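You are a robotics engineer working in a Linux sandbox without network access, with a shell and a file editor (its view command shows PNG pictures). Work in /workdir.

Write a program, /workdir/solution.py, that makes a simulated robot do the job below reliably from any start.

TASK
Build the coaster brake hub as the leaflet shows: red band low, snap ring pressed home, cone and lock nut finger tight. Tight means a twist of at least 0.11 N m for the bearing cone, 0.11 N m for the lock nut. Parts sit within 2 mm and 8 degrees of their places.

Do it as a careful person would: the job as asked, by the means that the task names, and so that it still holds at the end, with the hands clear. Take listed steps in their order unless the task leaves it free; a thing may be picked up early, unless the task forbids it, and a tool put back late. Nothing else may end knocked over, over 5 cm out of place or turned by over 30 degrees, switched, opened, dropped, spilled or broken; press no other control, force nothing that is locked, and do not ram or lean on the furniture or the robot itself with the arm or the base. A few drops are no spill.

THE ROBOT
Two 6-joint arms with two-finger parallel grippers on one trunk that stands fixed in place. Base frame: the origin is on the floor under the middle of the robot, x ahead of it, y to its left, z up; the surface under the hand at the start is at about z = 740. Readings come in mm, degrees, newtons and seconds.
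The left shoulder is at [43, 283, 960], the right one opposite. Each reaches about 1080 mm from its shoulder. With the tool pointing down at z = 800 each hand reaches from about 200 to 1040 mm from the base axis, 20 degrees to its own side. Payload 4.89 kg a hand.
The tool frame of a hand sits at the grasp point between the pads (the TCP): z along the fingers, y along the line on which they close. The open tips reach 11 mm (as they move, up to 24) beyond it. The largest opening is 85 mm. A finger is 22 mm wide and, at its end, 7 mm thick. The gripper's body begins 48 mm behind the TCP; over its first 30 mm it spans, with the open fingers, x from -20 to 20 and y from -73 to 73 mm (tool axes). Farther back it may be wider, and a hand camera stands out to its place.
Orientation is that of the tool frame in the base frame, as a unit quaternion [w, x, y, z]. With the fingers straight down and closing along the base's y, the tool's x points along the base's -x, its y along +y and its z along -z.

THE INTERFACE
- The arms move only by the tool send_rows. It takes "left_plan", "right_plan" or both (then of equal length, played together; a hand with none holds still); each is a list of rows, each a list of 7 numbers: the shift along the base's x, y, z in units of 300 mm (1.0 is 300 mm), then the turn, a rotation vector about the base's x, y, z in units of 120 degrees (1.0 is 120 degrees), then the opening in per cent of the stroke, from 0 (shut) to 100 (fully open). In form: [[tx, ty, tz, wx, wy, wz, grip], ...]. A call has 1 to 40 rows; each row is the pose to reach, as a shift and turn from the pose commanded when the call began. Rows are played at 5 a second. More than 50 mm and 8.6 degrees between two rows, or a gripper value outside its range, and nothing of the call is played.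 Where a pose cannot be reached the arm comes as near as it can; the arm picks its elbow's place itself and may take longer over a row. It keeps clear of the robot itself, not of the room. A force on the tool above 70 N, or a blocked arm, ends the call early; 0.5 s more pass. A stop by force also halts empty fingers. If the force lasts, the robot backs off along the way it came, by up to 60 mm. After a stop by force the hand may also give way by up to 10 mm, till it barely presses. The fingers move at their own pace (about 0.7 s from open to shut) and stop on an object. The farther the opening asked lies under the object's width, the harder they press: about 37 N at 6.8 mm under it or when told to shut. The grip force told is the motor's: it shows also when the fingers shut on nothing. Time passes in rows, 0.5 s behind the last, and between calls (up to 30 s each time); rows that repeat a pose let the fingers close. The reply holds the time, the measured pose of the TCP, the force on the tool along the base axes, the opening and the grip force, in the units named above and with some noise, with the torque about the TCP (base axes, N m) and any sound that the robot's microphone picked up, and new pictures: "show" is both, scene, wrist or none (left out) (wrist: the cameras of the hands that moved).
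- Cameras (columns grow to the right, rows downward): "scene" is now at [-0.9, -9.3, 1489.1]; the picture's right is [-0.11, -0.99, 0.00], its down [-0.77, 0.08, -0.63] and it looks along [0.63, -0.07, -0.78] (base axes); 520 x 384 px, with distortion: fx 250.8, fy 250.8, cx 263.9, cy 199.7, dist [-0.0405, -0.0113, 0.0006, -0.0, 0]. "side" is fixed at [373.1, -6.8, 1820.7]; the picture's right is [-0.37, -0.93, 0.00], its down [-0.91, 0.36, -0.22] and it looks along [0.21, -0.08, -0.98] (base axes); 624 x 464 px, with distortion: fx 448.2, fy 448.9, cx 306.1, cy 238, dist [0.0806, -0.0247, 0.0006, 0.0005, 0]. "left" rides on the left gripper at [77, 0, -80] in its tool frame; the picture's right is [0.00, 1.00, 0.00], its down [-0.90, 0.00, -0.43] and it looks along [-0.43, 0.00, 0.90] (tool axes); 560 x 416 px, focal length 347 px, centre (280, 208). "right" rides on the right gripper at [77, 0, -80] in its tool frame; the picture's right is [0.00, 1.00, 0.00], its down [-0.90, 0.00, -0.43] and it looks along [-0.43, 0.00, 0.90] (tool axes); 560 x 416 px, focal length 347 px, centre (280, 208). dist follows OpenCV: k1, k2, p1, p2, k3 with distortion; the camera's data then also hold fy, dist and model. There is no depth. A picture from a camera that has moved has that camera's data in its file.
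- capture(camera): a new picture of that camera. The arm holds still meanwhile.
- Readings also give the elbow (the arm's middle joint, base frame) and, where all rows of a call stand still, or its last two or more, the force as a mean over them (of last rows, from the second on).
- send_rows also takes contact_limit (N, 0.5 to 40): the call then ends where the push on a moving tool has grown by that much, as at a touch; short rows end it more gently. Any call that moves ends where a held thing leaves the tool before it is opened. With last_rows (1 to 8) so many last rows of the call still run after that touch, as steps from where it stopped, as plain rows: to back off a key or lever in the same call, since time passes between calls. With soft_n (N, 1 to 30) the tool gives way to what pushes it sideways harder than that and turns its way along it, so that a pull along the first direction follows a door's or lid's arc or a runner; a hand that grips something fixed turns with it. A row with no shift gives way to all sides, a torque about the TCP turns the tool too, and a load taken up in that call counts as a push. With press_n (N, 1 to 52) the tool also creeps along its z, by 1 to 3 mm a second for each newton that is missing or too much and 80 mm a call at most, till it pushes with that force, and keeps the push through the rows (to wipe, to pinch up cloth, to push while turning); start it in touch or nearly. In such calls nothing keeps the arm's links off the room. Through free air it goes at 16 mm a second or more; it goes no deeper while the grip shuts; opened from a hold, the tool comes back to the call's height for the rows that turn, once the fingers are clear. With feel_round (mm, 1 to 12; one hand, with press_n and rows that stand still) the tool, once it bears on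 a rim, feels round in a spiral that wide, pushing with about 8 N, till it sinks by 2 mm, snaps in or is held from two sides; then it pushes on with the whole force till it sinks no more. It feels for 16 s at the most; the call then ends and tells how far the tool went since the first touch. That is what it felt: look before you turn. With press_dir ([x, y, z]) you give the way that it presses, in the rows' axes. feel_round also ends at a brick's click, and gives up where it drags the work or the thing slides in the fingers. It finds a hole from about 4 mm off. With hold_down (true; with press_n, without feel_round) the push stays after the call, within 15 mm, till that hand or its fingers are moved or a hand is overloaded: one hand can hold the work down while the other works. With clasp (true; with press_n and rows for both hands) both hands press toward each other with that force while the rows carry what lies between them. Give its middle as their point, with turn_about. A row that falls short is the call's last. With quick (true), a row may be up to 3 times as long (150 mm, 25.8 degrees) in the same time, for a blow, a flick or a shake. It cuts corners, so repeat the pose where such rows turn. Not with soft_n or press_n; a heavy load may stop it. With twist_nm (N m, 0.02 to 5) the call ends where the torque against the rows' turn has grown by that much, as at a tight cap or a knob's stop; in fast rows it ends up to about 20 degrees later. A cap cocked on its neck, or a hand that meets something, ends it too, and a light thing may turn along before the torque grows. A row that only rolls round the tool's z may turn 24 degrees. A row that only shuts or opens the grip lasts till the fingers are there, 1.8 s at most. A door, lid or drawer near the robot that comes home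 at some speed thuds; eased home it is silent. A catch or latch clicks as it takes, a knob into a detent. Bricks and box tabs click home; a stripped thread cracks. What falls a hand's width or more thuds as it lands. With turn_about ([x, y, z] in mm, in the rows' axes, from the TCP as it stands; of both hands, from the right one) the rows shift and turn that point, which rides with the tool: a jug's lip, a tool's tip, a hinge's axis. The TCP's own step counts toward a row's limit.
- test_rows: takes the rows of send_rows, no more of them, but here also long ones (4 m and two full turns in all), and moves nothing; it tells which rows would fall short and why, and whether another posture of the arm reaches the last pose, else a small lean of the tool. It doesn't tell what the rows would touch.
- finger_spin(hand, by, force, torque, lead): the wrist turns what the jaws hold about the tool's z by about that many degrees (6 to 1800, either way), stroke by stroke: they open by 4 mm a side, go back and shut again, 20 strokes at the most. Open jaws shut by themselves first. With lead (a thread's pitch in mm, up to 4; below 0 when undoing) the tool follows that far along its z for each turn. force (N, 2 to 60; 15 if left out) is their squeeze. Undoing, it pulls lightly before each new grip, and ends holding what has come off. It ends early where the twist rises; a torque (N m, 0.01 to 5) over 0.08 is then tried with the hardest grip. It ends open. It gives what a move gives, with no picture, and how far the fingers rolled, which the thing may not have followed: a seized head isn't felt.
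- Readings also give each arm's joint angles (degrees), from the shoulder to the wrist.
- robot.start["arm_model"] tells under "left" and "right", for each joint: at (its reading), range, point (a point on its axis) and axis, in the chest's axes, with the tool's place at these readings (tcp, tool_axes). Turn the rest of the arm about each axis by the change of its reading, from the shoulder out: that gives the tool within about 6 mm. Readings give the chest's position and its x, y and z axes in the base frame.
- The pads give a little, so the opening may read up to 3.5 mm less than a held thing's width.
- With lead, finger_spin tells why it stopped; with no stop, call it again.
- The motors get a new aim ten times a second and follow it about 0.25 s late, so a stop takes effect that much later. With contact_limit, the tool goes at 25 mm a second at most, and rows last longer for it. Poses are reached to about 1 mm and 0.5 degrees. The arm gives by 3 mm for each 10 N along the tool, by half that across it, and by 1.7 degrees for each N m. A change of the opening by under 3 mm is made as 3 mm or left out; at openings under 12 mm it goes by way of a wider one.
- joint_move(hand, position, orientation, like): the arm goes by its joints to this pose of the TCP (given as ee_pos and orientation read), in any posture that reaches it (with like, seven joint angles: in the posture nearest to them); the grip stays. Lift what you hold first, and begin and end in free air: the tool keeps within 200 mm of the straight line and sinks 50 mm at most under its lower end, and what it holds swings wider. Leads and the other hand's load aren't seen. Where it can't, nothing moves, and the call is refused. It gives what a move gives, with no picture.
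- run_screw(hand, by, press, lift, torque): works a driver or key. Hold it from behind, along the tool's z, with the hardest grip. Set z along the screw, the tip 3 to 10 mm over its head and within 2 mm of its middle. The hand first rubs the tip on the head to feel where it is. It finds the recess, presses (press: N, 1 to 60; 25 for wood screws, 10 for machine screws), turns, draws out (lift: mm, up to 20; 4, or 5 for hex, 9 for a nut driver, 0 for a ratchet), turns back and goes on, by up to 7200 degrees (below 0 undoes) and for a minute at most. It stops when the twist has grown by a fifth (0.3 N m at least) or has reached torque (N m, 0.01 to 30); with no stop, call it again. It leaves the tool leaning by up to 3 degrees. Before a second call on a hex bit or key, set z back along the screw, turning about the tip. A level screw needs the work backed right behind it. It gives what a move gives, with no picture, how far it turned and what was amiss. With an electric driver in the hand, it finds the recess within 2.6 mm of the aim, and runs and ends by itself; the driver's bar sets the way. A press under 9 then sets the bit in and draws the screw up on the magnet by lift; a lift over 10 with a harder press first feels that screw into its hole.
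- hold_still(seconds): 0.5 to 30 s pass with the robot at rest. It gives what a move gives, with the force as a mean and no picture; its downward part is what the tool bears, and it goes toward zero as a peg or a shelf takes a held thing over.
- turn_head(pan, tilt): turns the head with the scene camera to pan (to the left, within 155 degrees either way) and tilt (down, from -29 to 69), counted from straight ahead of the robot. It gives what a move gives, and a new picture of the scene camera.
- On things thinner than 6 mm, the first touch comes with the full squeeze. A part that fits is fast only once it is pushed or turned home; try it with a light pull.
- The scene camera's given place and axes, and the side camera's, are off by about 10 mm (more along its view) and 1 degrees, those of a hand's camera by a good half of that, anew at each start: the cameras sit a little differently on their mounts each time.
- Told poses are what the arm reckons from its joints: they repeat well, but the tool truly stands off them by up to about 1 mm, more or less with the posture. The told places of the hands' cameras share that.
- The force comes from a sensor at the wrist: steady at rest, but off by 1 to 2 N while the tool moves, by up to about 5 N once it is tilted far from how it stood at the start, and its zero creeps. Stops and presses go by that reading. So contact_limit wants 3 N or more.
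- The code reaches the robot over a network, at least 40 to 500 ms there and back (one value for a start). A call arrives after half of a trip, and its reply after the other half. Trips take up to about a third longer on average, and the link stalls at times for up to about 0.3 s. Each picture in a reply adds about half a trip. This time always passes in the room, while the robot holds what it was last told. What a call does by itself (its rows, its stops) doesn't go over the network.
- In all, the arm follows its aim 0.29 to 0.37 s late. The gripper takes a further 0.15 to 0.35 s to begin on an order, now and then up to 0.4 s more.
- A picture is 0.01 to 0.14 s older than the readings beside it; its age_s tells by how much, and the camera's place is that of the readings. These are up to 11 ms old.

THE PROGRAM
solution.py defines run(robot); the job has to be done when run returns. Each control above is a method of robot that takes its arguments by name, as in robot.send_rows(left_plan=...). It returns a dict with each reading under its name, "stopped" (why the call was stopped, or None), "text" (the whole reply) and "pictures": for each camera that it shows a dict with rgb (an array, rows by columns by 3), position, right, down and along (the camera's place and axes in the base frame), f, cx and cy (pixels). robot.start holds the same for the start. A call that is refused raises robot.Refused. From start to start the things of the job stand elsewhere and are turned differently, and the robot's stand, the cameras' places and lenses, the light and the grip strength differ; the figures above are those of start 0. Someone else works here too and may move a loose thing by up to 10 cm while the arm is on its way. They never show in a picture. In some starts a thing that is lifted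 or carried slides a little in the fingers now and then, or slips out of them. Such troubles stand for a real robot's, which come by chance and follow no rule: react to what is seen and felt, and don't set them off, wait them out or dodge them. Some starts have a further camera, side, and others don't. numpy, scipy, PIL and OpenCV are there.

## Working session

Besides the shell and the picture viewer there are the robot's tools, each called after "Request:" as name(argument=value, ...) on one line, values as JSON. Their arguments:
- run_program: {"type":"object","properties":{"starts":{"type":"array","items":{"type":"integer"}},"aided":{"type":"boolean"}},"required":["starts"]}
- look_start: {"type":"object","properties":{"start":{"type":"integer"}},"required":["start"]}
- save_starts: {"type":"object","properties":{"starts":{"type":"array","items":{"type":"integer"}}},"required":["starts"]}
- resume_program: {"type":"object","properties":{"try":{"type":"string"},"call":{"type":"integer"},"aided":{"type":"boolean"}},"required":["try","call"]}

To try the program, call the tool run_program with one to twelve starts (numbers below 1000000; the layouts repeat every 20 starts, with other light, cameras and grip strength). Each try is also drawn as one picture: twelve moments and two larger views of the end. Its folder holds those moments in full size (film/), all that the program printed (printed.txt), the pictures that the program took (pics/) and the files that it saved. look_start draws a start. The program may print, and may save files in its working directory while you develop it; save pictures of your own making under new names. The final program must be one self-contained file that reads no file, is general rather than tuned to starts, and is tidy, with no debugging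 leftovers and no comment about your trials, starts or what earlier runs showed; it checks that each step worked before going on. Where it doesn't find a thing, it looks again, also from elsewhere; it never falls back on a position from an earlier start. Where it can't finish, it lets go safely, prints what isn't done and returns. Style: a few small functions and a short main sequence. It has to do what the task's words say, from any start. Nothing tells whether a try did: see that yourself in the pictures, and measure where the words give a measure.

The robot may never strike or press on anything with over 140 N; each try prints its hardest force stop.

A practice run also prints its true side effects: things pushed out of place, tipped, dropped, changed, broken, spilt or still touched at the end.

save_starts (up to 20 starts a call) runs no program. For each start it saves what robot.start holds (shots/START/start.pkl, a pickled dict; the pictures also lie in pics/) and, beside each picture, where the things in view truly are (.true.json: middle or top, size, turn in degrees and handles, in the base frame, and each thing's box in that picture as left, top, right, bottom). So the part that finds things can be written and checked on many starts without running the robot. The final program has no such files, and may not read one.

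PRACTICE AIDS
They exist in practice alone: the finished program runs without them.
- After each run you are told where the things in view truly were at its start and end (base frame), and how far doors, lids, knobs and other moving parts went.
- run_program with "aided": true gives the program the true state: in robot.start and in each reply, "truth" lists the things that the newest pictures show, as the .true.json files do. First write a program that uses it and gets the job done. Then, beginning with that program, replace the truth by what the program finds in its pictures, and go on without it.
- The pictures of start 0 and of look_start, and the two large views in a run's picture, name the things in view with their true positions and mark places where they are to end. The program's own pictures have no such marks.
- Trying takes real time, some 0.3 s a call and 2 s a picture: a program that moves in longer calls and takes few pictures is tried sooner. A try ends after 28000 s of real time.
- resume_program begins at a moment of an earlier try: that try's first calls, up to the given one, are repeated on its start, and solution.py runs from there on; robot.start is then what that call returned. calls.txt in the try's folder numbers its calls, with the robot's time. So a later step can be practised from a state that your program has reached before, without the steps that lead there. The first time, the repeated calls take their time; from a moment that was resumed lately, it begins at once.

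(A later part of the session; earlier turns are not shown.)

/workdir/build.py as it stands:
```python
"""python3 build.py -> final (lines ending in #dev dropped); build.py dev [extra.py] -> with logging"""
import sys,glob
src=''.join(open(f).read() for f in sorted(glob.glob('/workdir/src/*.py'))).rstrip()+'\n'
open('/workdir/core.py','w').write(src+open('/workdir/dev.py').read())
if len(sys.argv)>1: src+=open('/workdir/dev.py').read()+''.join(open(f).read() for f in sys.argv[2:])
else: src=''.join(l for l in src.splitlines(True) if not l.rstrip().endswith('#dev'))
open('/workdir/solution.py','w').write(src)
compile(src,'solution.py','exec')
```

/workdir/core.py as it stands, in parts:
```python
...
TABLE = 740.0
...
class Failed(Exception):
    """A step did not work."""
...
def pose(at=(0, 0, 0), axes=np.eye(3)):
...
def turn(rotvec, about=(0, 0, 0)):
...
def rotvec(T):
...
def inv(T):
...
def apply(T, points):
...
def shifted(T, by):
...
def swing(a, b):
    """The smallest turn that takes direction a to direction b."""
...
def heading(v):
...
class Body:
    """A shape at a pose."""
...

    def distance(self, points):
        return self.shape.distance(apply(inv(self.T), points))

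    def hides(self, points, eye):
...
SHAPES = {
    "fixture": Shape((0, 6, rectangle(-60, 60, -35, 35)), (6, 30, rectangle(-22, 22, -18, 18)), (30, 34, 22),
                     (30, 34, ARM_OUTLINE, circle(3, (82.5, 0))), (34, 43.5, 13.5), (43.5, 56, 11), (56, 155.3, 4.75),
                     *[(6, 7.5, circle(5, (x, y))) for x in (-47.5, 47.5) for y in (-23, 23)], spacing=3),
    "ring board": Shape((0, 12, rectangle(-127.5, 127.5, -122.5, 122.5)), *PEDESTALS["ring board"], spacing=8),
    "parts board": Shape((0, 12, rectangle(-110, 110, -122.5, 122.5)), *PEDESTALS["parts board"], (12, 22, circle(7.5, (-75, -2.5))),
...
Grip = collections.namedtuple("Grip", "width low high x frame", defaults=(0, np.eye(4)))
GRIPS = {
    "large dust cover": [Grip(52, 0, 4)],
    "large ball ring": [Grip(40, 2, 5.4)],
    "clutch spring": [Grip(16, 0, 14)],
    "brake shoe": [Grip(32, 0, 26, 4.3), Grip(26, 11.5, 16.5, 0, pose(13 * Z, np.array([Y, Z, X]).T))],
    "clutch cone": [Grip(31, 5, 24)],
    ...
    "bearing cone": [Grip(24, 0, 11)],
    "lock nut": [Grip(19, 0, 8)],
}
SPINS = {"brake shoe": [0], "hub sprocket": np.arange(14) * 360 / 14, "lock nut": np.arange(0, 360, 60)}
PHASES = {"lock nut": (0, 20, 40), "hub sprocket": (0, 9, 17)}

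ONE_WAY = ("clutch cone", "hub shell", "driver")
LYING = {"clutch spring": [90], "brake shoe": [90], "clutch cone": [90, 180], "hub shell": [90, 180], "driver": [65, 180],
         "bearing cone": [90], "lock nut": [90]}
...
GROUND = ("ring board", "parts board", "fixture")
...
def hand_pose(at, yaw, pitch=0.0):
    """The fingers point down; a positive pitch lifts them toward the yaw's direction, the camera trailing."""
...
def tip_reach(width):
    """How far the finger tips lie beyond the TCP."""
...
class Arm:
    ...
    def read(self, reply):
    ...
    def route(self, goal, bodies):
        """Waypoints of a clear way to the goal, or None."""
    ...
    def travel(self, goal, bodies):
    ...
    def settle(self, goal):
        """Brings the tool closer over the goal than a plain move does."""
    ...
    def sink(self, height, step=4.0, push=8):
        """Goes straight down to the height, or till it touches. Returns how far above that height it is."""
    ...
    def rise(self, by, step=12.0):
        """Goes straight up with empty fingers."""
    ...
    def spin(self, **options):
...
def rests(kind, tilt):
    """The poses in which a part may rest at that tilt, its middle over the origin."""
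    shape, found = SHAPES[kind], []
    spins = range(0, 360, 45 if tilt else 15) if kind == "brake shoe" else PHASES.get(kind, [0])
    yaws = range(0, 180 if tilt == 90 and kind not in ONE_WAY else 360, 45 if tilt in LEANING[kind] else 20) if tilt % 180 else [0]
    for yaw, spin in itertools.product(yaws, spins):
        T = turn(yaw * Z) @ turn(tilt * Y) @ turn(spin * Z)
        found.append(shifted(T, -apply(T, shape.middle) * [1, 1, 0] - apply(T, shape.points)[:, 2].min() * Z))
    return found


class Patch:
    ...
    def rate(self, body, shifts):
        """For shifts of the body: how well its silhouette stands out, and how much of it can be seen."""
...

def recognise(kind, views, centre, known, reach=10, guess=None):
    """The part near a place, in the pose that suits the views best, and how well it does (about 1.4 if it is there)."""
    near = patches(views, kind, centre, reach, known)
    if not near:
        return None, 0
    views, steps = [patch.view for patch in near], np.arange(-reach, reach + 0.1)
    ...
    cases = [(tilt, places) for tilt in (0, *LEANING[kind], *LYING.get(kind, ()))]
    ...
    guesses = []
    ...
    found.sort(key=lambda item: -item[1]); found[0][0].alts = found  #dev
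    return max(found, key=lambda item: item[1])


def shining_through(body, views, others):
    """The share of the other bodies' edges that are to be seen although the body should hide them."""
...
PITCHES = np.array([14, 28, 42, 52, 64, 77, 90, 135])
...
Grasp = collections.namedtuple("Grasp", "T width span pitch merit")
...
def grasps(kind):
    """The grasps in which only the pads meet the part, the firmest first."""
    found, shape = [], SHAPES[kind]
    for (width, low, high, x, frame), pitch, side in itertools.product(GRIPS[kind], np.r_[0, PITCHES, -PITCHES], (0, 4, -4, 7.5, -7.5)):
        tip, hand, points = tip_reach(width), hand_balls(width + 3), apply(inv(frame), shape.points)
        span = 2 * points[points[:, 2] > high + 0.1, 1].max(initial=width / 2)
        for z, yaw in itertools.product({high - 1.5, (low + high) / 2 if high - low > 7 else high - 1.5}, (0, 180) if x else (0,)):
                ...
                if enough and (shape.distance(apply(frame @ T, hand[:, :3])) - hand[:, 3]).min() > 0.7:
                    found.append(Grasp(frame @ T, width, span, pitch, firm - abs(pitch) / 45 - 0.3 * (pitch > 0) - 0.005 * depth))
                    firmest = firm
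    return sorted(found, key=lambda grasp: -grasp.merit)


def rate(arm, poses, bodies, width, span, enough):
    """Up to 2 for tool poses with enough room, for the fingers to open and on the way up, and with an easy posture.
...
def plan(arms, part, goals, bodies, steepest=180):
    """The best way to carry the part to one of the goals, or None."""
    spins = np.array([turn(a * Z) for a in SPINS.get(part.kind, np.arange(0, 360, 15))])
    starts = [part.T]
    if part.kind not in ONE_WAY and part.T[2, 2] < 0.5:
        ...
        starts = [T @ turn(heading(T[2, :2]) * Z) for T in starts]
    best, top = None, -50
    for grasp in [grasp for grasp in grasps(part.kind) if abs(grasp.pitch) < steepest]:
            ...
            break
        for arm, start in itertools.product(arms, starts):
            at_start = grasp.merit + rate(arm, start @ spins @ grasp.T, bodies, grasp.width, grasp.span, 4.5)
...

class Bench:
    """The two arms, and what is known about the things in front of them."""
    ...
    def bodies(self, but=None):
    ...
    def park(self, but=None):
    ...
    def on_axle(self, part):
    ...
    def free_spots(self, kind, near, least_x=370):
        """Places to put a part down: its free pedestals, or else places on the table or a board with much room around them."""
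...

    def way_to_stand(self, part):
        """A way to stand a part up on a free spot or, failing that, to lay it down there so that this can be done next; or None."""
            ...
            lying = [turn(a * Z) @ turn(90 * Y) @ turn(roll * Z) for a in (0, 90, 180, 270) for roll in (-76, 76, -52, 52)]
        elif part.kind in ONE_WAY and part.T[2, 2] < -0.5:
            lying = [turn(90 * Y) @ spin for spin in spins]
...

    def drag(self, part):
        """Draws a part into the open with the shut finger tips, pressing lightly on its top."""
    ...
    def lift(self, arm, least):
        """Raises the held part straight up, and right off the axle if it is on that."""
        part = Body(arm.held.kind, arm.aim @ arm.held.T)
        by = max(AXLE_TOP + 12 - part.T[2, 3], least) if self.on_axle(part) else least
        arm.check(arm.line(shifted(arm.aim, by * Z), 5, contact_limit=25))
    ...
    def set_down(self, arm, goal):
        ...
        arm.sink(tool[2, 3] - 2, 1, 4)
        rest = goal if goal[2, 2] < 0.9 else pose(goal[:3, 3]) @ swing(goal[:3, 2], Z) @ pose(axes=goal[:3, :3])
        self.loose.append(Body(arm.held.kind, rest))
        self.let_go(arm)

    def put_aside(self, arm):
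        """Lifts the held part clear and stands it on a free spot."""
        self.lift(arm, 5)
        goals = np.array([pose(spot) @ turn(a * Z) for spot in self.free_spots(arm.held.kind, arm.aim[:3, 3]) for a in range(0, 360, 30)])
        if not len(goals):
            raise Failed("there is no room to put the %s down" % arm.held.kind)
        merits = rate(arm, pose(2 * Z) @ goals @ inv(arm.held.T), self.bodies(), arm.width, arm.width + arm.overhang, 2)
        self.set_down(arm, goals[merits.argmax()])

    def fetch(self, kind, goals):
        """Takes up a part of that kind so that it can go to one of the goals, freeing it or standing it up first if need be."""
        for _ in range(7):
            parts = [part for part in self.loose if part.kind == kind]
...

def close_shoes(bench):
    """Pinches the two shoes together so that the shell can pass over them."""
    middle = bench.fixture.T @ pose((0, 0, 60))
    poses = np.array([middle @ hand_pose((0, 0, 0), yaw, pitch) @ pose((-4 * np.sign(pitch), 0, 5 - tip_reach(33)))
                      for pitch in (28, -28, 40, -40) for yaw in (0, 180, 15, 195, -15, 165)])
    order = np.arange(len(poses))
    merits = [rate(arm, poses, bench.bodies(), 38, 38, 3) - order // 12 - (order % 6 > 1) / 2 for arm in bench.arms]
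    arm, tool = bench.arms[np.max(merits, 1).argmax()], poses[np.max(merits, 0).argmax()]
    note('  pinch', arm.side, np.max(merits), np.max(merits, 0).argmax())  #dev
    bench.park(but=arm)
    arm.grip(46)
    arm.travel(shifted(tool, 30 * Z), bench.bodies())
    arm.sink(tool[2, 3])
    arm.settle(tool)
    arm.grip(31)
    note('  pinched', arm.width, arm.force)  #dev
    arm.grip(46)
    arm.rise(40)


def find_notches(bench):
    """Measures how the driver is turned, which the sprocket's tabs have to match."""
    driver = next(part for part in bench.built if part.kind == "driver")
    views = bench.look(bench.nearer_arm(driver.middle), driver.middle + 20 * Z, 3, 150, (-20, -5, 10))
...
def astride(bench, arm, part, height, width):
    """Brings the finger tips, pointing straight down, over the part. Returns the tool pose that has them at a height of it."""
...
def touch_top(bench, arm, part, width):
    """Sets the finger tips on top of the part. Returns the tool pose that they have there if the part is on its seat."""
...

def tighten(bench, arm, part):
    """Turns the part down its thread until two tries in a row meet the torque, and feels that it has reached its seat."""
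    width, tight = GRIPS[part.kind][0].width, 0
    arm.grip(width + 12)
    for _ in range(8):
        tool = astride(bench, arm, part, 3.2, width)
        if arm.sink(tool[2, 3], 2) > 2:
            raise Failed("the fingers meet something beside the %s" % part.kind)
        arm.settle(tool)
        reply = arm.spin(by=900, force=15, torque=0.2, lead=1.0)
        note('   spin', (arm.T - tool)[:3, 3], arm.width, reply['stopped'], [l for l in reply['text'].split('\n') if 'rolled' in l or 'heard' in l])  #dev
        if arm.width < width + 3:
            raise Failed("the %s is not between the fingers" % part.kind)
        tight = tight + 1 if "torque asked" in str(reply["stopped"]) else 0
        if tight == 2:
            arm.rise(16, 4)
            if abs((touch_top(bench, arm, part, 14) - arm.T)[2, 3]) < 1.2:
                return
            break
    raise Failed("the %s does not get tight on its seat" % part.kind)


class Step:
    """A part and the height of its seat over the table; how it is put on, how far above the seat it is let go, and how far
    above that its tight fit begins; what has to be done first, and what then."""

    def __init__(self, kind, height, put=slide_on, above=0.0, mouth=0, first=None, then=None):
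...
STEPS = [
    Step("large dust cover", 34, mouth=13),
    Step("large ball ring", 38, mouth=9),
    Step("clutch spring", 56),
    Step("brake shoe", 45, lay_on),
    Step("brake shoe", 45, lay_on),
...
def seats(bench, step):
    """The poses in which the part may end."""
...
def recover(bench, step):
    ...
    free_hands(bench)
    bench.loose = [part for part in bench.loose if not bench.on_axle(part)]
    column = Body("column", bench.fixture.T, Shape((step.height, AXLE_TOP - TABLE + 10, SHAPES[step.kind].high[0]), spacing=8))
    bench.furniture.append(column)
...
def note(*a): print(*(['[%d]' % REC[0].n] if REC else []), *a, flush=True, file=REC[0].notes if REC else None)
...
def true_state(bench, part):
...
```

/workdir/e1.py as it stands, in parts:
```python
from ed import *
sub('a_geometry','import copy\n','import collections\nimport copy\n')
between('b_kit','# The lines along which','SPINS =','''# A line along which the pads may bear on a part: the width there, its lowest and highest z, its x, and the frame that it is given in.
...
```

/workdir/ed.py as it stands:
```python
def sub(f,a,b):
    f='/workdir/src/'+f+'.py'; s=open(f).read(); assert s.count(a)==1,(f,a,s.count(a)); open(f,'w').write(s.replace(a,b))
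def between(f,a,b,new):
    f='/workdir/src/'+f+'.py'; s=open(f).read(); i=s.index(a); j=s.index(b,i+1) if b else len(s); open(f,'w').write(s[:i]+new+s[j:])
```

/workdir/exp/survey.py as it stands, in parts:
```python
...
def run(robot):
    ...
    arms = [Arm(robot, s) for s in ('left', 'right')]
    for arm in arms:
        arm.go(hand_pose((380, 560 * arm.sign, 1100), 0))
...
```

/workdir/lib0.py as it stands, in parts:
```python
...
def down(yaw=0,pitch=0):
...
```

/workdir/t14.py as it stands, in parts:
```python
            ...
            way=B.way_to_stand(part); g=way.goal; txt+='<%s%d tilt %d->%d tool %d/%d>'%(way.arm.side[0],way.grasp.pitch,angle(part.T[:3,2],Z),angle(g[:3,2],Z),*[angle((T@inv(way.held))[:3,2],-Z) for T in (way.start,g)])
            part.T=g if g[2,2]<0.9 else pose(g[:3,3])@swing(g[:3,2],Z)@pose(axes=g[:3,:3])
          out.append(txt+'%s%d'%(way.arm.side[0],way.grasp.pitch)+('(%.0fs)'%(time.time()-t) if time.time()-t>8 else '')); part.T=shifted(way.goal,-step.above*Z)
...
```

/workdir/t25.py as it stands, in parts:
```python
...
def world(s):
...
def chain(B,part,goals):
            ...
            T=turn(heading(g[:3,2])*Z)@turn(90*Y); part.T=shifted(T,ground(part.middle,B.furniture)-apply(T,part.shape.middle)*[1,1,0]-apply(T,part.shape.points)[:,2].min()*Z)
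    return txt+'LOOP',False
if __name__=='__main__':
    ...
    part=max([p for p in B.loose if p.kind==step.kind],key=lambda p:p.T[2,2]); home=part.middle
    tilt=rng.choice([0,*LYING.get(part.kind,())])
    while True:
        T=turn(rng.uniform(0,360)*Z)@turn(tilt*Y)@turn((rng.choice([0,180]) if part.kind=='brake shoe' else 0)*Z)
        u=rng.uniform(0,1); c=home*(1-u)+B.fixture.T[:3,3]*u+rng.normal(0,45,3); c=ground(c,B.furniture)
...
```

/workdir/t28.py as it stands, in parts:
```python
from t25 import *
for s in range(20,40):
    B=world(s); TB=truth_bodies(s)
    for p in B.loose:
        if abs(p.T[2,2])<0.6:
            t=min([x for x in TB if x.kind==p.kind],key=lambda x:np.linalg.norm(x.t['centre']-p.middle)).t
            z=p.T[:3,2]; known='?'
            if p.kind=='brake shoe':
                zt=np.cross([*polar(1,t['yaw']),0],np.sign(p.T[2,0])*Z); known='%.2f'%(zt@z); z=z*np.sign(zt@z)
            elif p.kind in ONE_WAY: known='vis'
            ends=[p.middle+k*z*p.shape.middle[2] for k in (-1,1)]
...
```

```bash
cd /workdir && cat > e6.py <<'EOF'
from ed import *
sub('a_geometry','''    def distance(self, points):
        return self.shape.distance(apply(inv(self.T), points))
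''','''    def reverse(self):
        """Swaps top and foot."""
        self.T = self.T @ turn(180 * X, self.shape.middle)

    def distance(self, points):
        return self.shape.distance(apply(inv(self.T), points))
''')
sub('b_kit','"lock nut": [Grip(19, 0, 8)],','"lock nut": [Grip(19, 0, 8), Grip(21.5, 0, 8, 0, turn(30 * Z))],')
sub('b_kit','ONE_WAY = ("clutch cone", "hub shell", "driver")','# The parts whose two ends look different, and the tilts at which a part may lie or lean.\nTWO_FACED = ("clutch cone", "hub shell", "driver")')
sub('e_find','''    spins = range(0, 360, 45 if tilt else 15) if kind == "brake shoe" else PHASES.get(kind, [0])
''','''    spins = range(0, 360, 45 if tilt else 15) if kind == "brake shoe" else [30] if tilt == 90 else PHASES.get(kind, [0])
''')
sub('e_find','kind not in ONE_WAY','kind not in TWO_FACED')
sub('e_find','''    return max(found, key=lambda item: item[1])


def shining''','''    body, merit = max(found, key=lambda item: item[1])
    if kind not in TWO_FACED and reversed_ends(body, guess, known):
        body.reverse()
    return body, merit


def shining''')
sub('e_find','''def recognise(''','''def reversed_ends(body, before, known):
    """For a part whose ends look alike: whether its pose has them the other way round than before or, if it has toppled,
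    than a fall from the nearest edge leaves them."""
    if before is not None and abs(body.T[:3, 2] @ before[:3, 2]) > 0.5:
        return body.T[:3, 2] @ before[:3, 2] < 0
    ends = apply(body.T, body.shape.middle * [[1, 1, 0], [1, 1, 2]]) * [1, 1, 0] + (TABLE + 3) * Z
    foot, top = np.min([other.distance(ends) for other in known if other.kind in GROUND], 0)
    return abs(body.T[2, 2]) < 0.5 and top < foot


def recognise(''')
between('f_plan','    found, shape = [], SHAPES[kind]','        tip, hand, points','''    found, shape = [], SHAPES[kind]
    for (rank, grip), pitch, side in itertools.product(enumerate(GRIPS[kind]), np.r_[0, PITCHES, -PITCHES], (0, 4, -4, 7.5, -7.5)):
        width, low, high, x, frame = grip
''')
sub('f_plan','''                    found.append(Grasp(frame @ T, width, span, pitch, firm - abs(pitch) / 45 - 0.3 * (pitch > 0) - 0.005 * depth))
''','''                    merit = firm - abs(pitch) / 45 - 0.3 * (pitch > 0) - 0.005 * depth - 0.4 * rank
                    found.append(Grasp(frame @ T, width, span, pitch, merit))
''')
between('f_plan','    starts = [part.T]','    best, top','''    start = part.T @ turn(heading(part.T[2, :2]) * Z) if part.kind not in SPINS and abs(part.T[2, 2]) < 0.999 else part.T
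''')
sub('f_plan','for arm, start in itertools.product(arms, starts):','for arm in arms:')
sub('g_bench','elif part.kind in ONE_WAY and part.T[2, 2] < -0.5:','elif part.T[2, 2] < -0.5:')
sub('g_bench','AXLE_TOP + 12 - part.T[2, 3], least)','AXLE_TOP + 12 - part.lowest, least)')
sub('g_bench','''        rest = goal if goal[2, 2] < 0.9 else pose(goal[:3, 3]) @ swing(goal[:3, 2], Z) @ pose(axes=goal[:3, :3])
        self.loose.append(Body(arm.held.kind, rest))
''','''        self.loose.append(Body(arm.held.kind, at_rest(arm.held.kind, goal)))
''')
sub('g_bench','''class Bench:''','''def at_rest(kind, T):
    """How a part ends up that is let go in a pose: one that leans stands up, and a shoe on its side rolls onto its back."""
    if abs(T[2, 2]) > 0.9:
        return turn(rotvec(swing(T[:3, 2], T[2, 2] * Z)), T[:3, 3]) @ T
    roll = rotvec(swing(T[:3, 0], -Z)) * (kind == "brake shoe")
    return shifted(turn(roll, T[:3, 3]) @ T, np.cross(np.radians(roll), SHAPES[kind].high[0] * Z))


class Bench:''')
between('g_bench','''    def way_to_stand(''','''    def drag(''','''    def placings(self, part, turns, least_x=370):
        """The poses in which a part, turned in one of the given ways, bears on a free spot."""
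        return [shifted(T, spot - apply(T, part.shape.middle) * [1, 1, 0] - apply(T, part.shape.points)[:, 2].min() * Z)
                for spot in self.free_spots(part.kind, part.middle, least_x) for T in turns]

    def way_to_stand(self, part):
        """A way to stand a part up on a free spot or, failing that, to lay it down there so that this can be done next; or None."""
        spins = [turn(a * Z) for a in ((0, 180) if part.kind == "brake shoe" else range(0, 360, 15))]
        yaws = [turn(a * Z) for a in range(0, 360, 30)]
        lying = [turn(-heading(part.T[:3, 2]) * Z) @ pose(axes=part.T[:3, :3])] if part.T[2, 2] < 0.7 else []
        if part.kind == "brake shoe" and part.T[2, 0] > 0.5:
            lying = [turn(a * Z) @ turn(90 * Y) @ turn(roll * Z) for a in (0, 90, 180, 270) for roll in (-76, 76, -52, 52)]
        elif part.T[2, 2] < -0.5:
            lying = [turn(90 * Y) @ spin for spin in spins]
        for goals in (self.placings(part, yaws), self.placings(part, [yaw @ turn(13 * Y) @ spin for yaw in yaws for spin in spins]),
                      self.placings(part, [yaw @ T for yaw in yaws[5:8] for T in lying], 520)):
            way = goals and plan(self.arms, part, goals, self.bodies(but=part))
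            if way:
                return way
        return None

''')
between('g_bench','''    def put_aside(''','''    def fetch(''','''    def put_aside(self, arm):
        """Lifts the held part clear and puts it on a free spot, the way up that it is held."""
        self.lift(arm, 5)
        part = Body(arm.held.kind, arm.aim @ arm.held.T)
        goals = np.array(self.placings(part, [turn(a * Z) @ pose(axes=part.T[:3, :3]) for a in range(0, 360, 30)]))
        if not len(goals):
            raise Failed("there is no room to put the %s down" % part.kind)
        tools = pose(2 * Z) @ goals @ inv(arm.held.T)
        merits = rate(arm, tools, self.bodies(), arm.width, arm.width + arm.overhang, 2)
        self.set_down(arm, goals[next((k for k in np.argsort(-merits)[:8] if arm.route(shifted(tools[k], 23 * Z), self.bodies())), 0)])

''')
between('h_job','def close_shoes(','def find_notches','''def close_shoes(bench):
    """Nudges the two shoes together, without squeezing them, so that the shell can pass over them."""
    middle, width = bench.fixture.T @ pose((0, 0, 57)), 2 * SHAPES["brake shoe"].high[0]
    poses = np.array([middle @ hand_pose((0, 0, 0), yaw, pitch) @ pose((-4 * np.sign(pitch), 0, 5 - tip_reach(width)))
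                      for pitch in (28, -28, 40, -40) for yaw in (0, 180, 15, 195, -15, 165)])
    order = np.arange(len(poses))
    merits = [rate(arm, poses, bench.bodies(), width + 5, width + 5, 3) - order // 12 - (order % 6 > 1) / 2 for arm in bench.arms]
    arm, tool = bench.arms[np.max(merits, 1).argmax()], poses[np.max(merits, 0).argmax()]
    note('  pinch', arm.side, np.max(merits), np.max(merits, 0).argmax())  #dev
    bench.park(but=arm)
    arm.grip(width + 13)
    arm.travel(shifted(tool, 30 * Z), bench.bodies())
    if arm.sink(tool[2, 3]) > 2:
        raise Failed("the fingers meet something beside the shoes")
    arm.settle(tool)
    arm.grip(width)
    note('  pinched', arm.width, arm.force, arm.reply[arm.side + '_grip_force'])  #dev
    arm.grip(width + 13)
    arm.rise(40)
    note('   after', [true_state(bench, part) for part in bench.built[-2:]])  #dev


''')
between('h_job','def tighten(','class Step','''def tighten(bench, arm, part):
    """Turns the part down its thread until two tries in a row meet the torque, and feels that it has reached its seat.
    One that lies on its seat and still turns freely has the wrong end down."""
    width, tight, free = GRIPS[part.kind][0].width, 0, 0
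    arm.grip(width + 12)
    while tight < 2 and free < 4:
        tool = astride(bench, arm, part, 3.2, width)
        if arm.sink(tool[2, 3], 2) > 2:
            raise Failed("the fingers meet something beside the %s" % part.kind)
        arm.settle(tool)
        reply = arm.spin(by=900, force=15, torque=0.2, lead=1.0)
        note('   spin', (arm.T - tool)[:3, 3], arm.width, reply['stopped'], [l for l in reply['text'].split('\\n') if 'rolled' in l or 'heard' in l])  #dev
        if arm.width < width + 3:
            raise Failed("the %s is not between the fingers" % part.kind)
        tight, free = (tight + 1, free) if "torque asked" in str(reply["stopped"]) else (0, free + 1)
    arm.rise(16, 4)
    if abs((touch_top(bench, arm, part, 14) - arm.T)[2, 3]) > 1.4:
        raise Failed("the %s is not down on its seat" % part.kind)
    if not tight:
        part.reverse()
        bench.loose.append(part)
        raise Failed("the %s does not take the thread this way up" % part.kind)


''')
sub('h_job','if not bench.on_axle(part)]\n','if not bench.on_axle(part) or part.T[2, 2] < -0.9]\n')
EOF
python3 e6.py; sed -i 's/ONE_WAY/TWO_FACED/g' t28.py; python3 - <<'EOF'
s=open('t25.py').read()
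a=s.index("        part.T=g if g[2,2]<0.9"); b=s.index("    return txt+'LOOP'")
s=s[:a]+"        part.T=at_rest(part.kind,g)\n"+s[b:]
s=s.replace("rng.choice([0,*LYING.get(part.kind,())])","rng.choice([0,*LYING.get(part.kind,())]+[180]*(k>12))").replace("if part.kind=='brake shoe' else 0)","if part.kind=='brake shoe' else 30)")
open('t25.py','w').write(s)
open('t14.py','w').write('''from t25 import *
for s in map(int,sys.argv[1:]):
    B=world(s); out=[]
    for step in STEPS:
        part=max([p for p in B.loose if p.kind==step.kind],key=lambda p:p.T[2,2]); t=time.time()
        if part.kind not in TWO_FACED and reversed_ends(part,None,B.furniture): part.reverse()
        txt,ok=chain(B,part,[shifted(x,step.above*Z) for x in seats(B,step)])
        out.append(txt+('(%.0fs)'%(time.time()-t) if time.time()-t>15 else '')+'####'*(not ok)); part.T=seats(B,step)[0]; B.loose.remove(part); B.built.append(part)
    print(s,' '.join(out),flush=True)
''')
EOF
python3 build.py dev; grep -n "ONE_WAY" src/*.py; (python3 t14.py 21 22 24 26 28 29 30 33 36 39 > /tmp/a.txt 2>&1 & python3 t25.py "[15*k+j for k in range(12) for j in (13,14)]" > /tmp/b.txt 2>&1; wait); cat /tmp/a.txt /tmp/b.txt; grep -h " top " runs/03[1-9]*/notes.txt | awk '{printf "%s ", $3}'
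```

```text
21 l-28 l-28 r-28 r28 r14 r-28 r0 l0 <l28 w34 65->0 tool 37/28>r0 l0 l0 l0 l0 r0 r0
22 l-28 l-28 <r-42 w16 90->0 tool 48/42>r-28 r-14 r-14 r0 l0 l0 l0 l0 l0 l0 l0 r0 r0
24 l-28 l-28 <r-42 w16 90->0 tool 48/42>r-28 r-28 r-14 <r42 w31 89->0 tool 48/42>l-28 r0 l0 r0 l0 l0 l0 l0 r0 r0
26 l-28 l-28 r-28 <r-64 w32 90->0 tool 27/64>l-14 <drag 45 tilt 0><drag 25 tilt 0><drag 25 tilt 0><drag 25 tilt 0><drag 25 tilt 0><drag 25 tilt 0><drag 25 tilt 0>LOOP(36s)#### r-28 r0 l0 l0 l0 l0 l0 l0 l0 r0
28 r-28 l-28 r-28 r-28 <r42 w32 89->0 tool 48/42>r-14 r-28 r0 l0 r0 l0 l0 l0 l0 r0 r0
29 l-28 l-28 l-28 l-14 r-14 l-28 <r-42 w47 89->0 tool 48/42>r0 l0 r0 l0 l0 l0 l0 r0 r0
30 l-28 l-28 l-28 l-14 <r-42 w32 89->0 tool 48/42>l-14 l-28 l0 l0 r0 l0 l0 l0 l0 r0 r0
33 l-28 l-28 l-28 r-28 <drag 45 tilt 0><r42 w26 90->89 tool 42/62><r-42 w32 90->0 tool 48/42>l-14(17s) r-28 r0 l0 r0 l0 l0 l0 l0 r0 r0
36 l-28 l-28 r-28 l-14 <r77 w32 90->90 tool 15/15><r-42 w32 89->0 tool 48/42>l-14 l-28 l0 l0 r0 l0 l0 l0 l0 r0 r0
39 r-28 l-28 r-28 r-14 <r-42 w32 89->0 tool 47/42>l-14 r-28 <r-90 w43 89->13 tool 0/77>r0 l0 r0 l0 r0 l0 l0 r0 r0
13 37 bearing cone 180  [ 474. -192.  745.] <r-135 w24 179->89 tool 45/45><l-42 w24 89->0 tool 48/42>r0 10s 
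14 23 lock nut 180  [462. -68. 744.] <drag 25 tilt 0><drag 25 tilt 0><drag 25 tilt 0><drag 25 tilt 0><drag 25 tilt 0><drag 25 tilt 0><drag 25 tilt 0>LOOP 31s ######
28 33 bearing cone 180  [ 435. -465.  745.] <r-135 w24 179->89 tool 45/45><r-52 w24 89->0 tool 38/52>r0 8s 
29 38 lock nut 0  [ 647. -180.  756.] r0 1s 
43 30 bearing cone 90  [ 669. -387.  745.] <r42 w24 89->0 tool 48/42>r0 5s 
44 33 lock nut 0  [ 595. -216.  756.] r0 1s 
58 30 bearing cone 0  [ 498. -173.  758.] r0 1s 
59 35 lock nut 90  [ 436. -114.  746.] <r-77 w21 89->13 tool 13/64>r0 2s 
73 36 bearing cone 90  [ 435. -270.  745.] <drag 45 tilt 0><r-42 w24 89->0 tool 48/42>r0 15s 
74 23 lock nut 180  [ 777. -125.  744.] <drag 25 tilt 0><drag 25 tilt 0><drag 25 tilt 0><drag 25 tilt 0><drag 25 tilt 0><drag 25 tilt 0><drag 25 tilt 0>LOOP 37s ######
88 30 bearing cone 0  [604. -51. 746.] r0 2s 
89 37 lock nut 90  [ 553. -270.  746.] <r-42 w21 89->13 tool 48/29>r0 1s 
103 31 bearing cone 0  [ 521. -269.  746.] r0 1s 
104 34 lock nut 180  [ 635. -294.  756.] <drag 25 tilt 0><drag 25 tilt 0><drag 25 tilt 0><drag 25 tilt 0><drag 25 tilt 0><drag 25 tilt 0><drag 25 tilt 0>LOOP 23s ######
118 27 bearing cone 180  [ 396. -270.  745.] <r-135 w24 179->89 tool 45/45><r-52 w24 89->0 tool 38/52>r0 10s 
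119 28 lock nut 180  [ 738. -510.  744.] <drag 25 tilt 0><drag 25 tilt 0><drag 25 tilt 0><drag 25 tilt 0><drag 25 tilt 0><drag 25 tilt 0><drag 25 tilt 0>LOOP 16s ######
133 30 bearing cone 180  [ 552. -426.  745.] <r-135 w24 179->89 tool 45/45><r-64 w24 89->0 tool 26/64>r0 10s 
134 35 lock nut 180  [610.  23. 744.] <drag 25 tilt 0><drag 25 tilt 0><drag 25 tilt 0><drag 25 tilt 0><drag 25 tilt 0><drag 25 tilt 0><drag 25 tilt 0>LOOP 37s ######
148 21 bearing cone 90  [474. -35. 748.] <drag 45 tilt 0><drag 25 tilt 0><drag 25 tilt 0><l64 w24 89->13 tool 26/51>r0 36s 
149 26 lock nut 0  [ 650. -229.  756.] r0 1s 
163 28 bearing cone 180  [435. 471. 745.] <l-135 w24 179->89 tool 45/45><l-52 w24 89->0 tool 38/52>l0 9s 
164 31 lock nut 0  [ 630. -490.  756.] r0 1s 
178 31 bearing cone 180  [ 435. -270.  745.] <r-135 w24 179->89 tool 45/45><r-64 w24 89->0 tool 26/64>r0 9s 
179 39 lock nut 180  [510. -52. 744.] <drag 65 tilt 0><drag 25 tilt 0><drag 25 tilt 0><drag 25 tilt 0><drag 25 tilt 0><drag 25 tilt 0><drag 25 tilt 0>LOOP 35s ######
0.5 1.4 0.3 -0.4 -0.5 0.4 1.2 0.2 -0.4 -0.2 0.5 1.2 0.1 -0.1 -0.2 -0.2 0.9 -0.2 -0.7 -0.6 -0.5 0.5 3.7 1.6 0.3 0.5 1.5 3.2 -0.3 -0.4 
```

```bash
cd /workdir; ls; wc -l src/*.py
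```

```text
ba0.py
build.py
cal0_right.npy
core.py
dev.py
e1.py
e2.py
e3.py
e4.py
e5.py
e6.py
ed.py
exp
fake.py
geo.py
lib0.py
mem.sh
mont.py
off.py
pics
pk.py
prof.py
res.py
res.sh
runs
shots
show.py
solution.py
src
src_024
src_026
src_033
start0
t1.py
t10.py
t11.py
t12.py
t13.py
t14.py
t15.py
t16.py
t17.py
t18.py
t19.py
t2.py
t20.py
t21.py
t22.py
t23.py
t24.py
t25.py
t26.py
t27.py
t28.py
t3.py
t4.py
t5.py
t6.py
t7.py
t8.py
t9.py
tr.sh
v
  199 src/a_geometry.py
   87 src/b_kit.py
  257 src/c_arm.py
  190 src/d_vision.py
  258 src/e_find.py
  102 src/f_plan.py
  311 src/g_bench.py
  337 src/h_job.py
 1741 total
```

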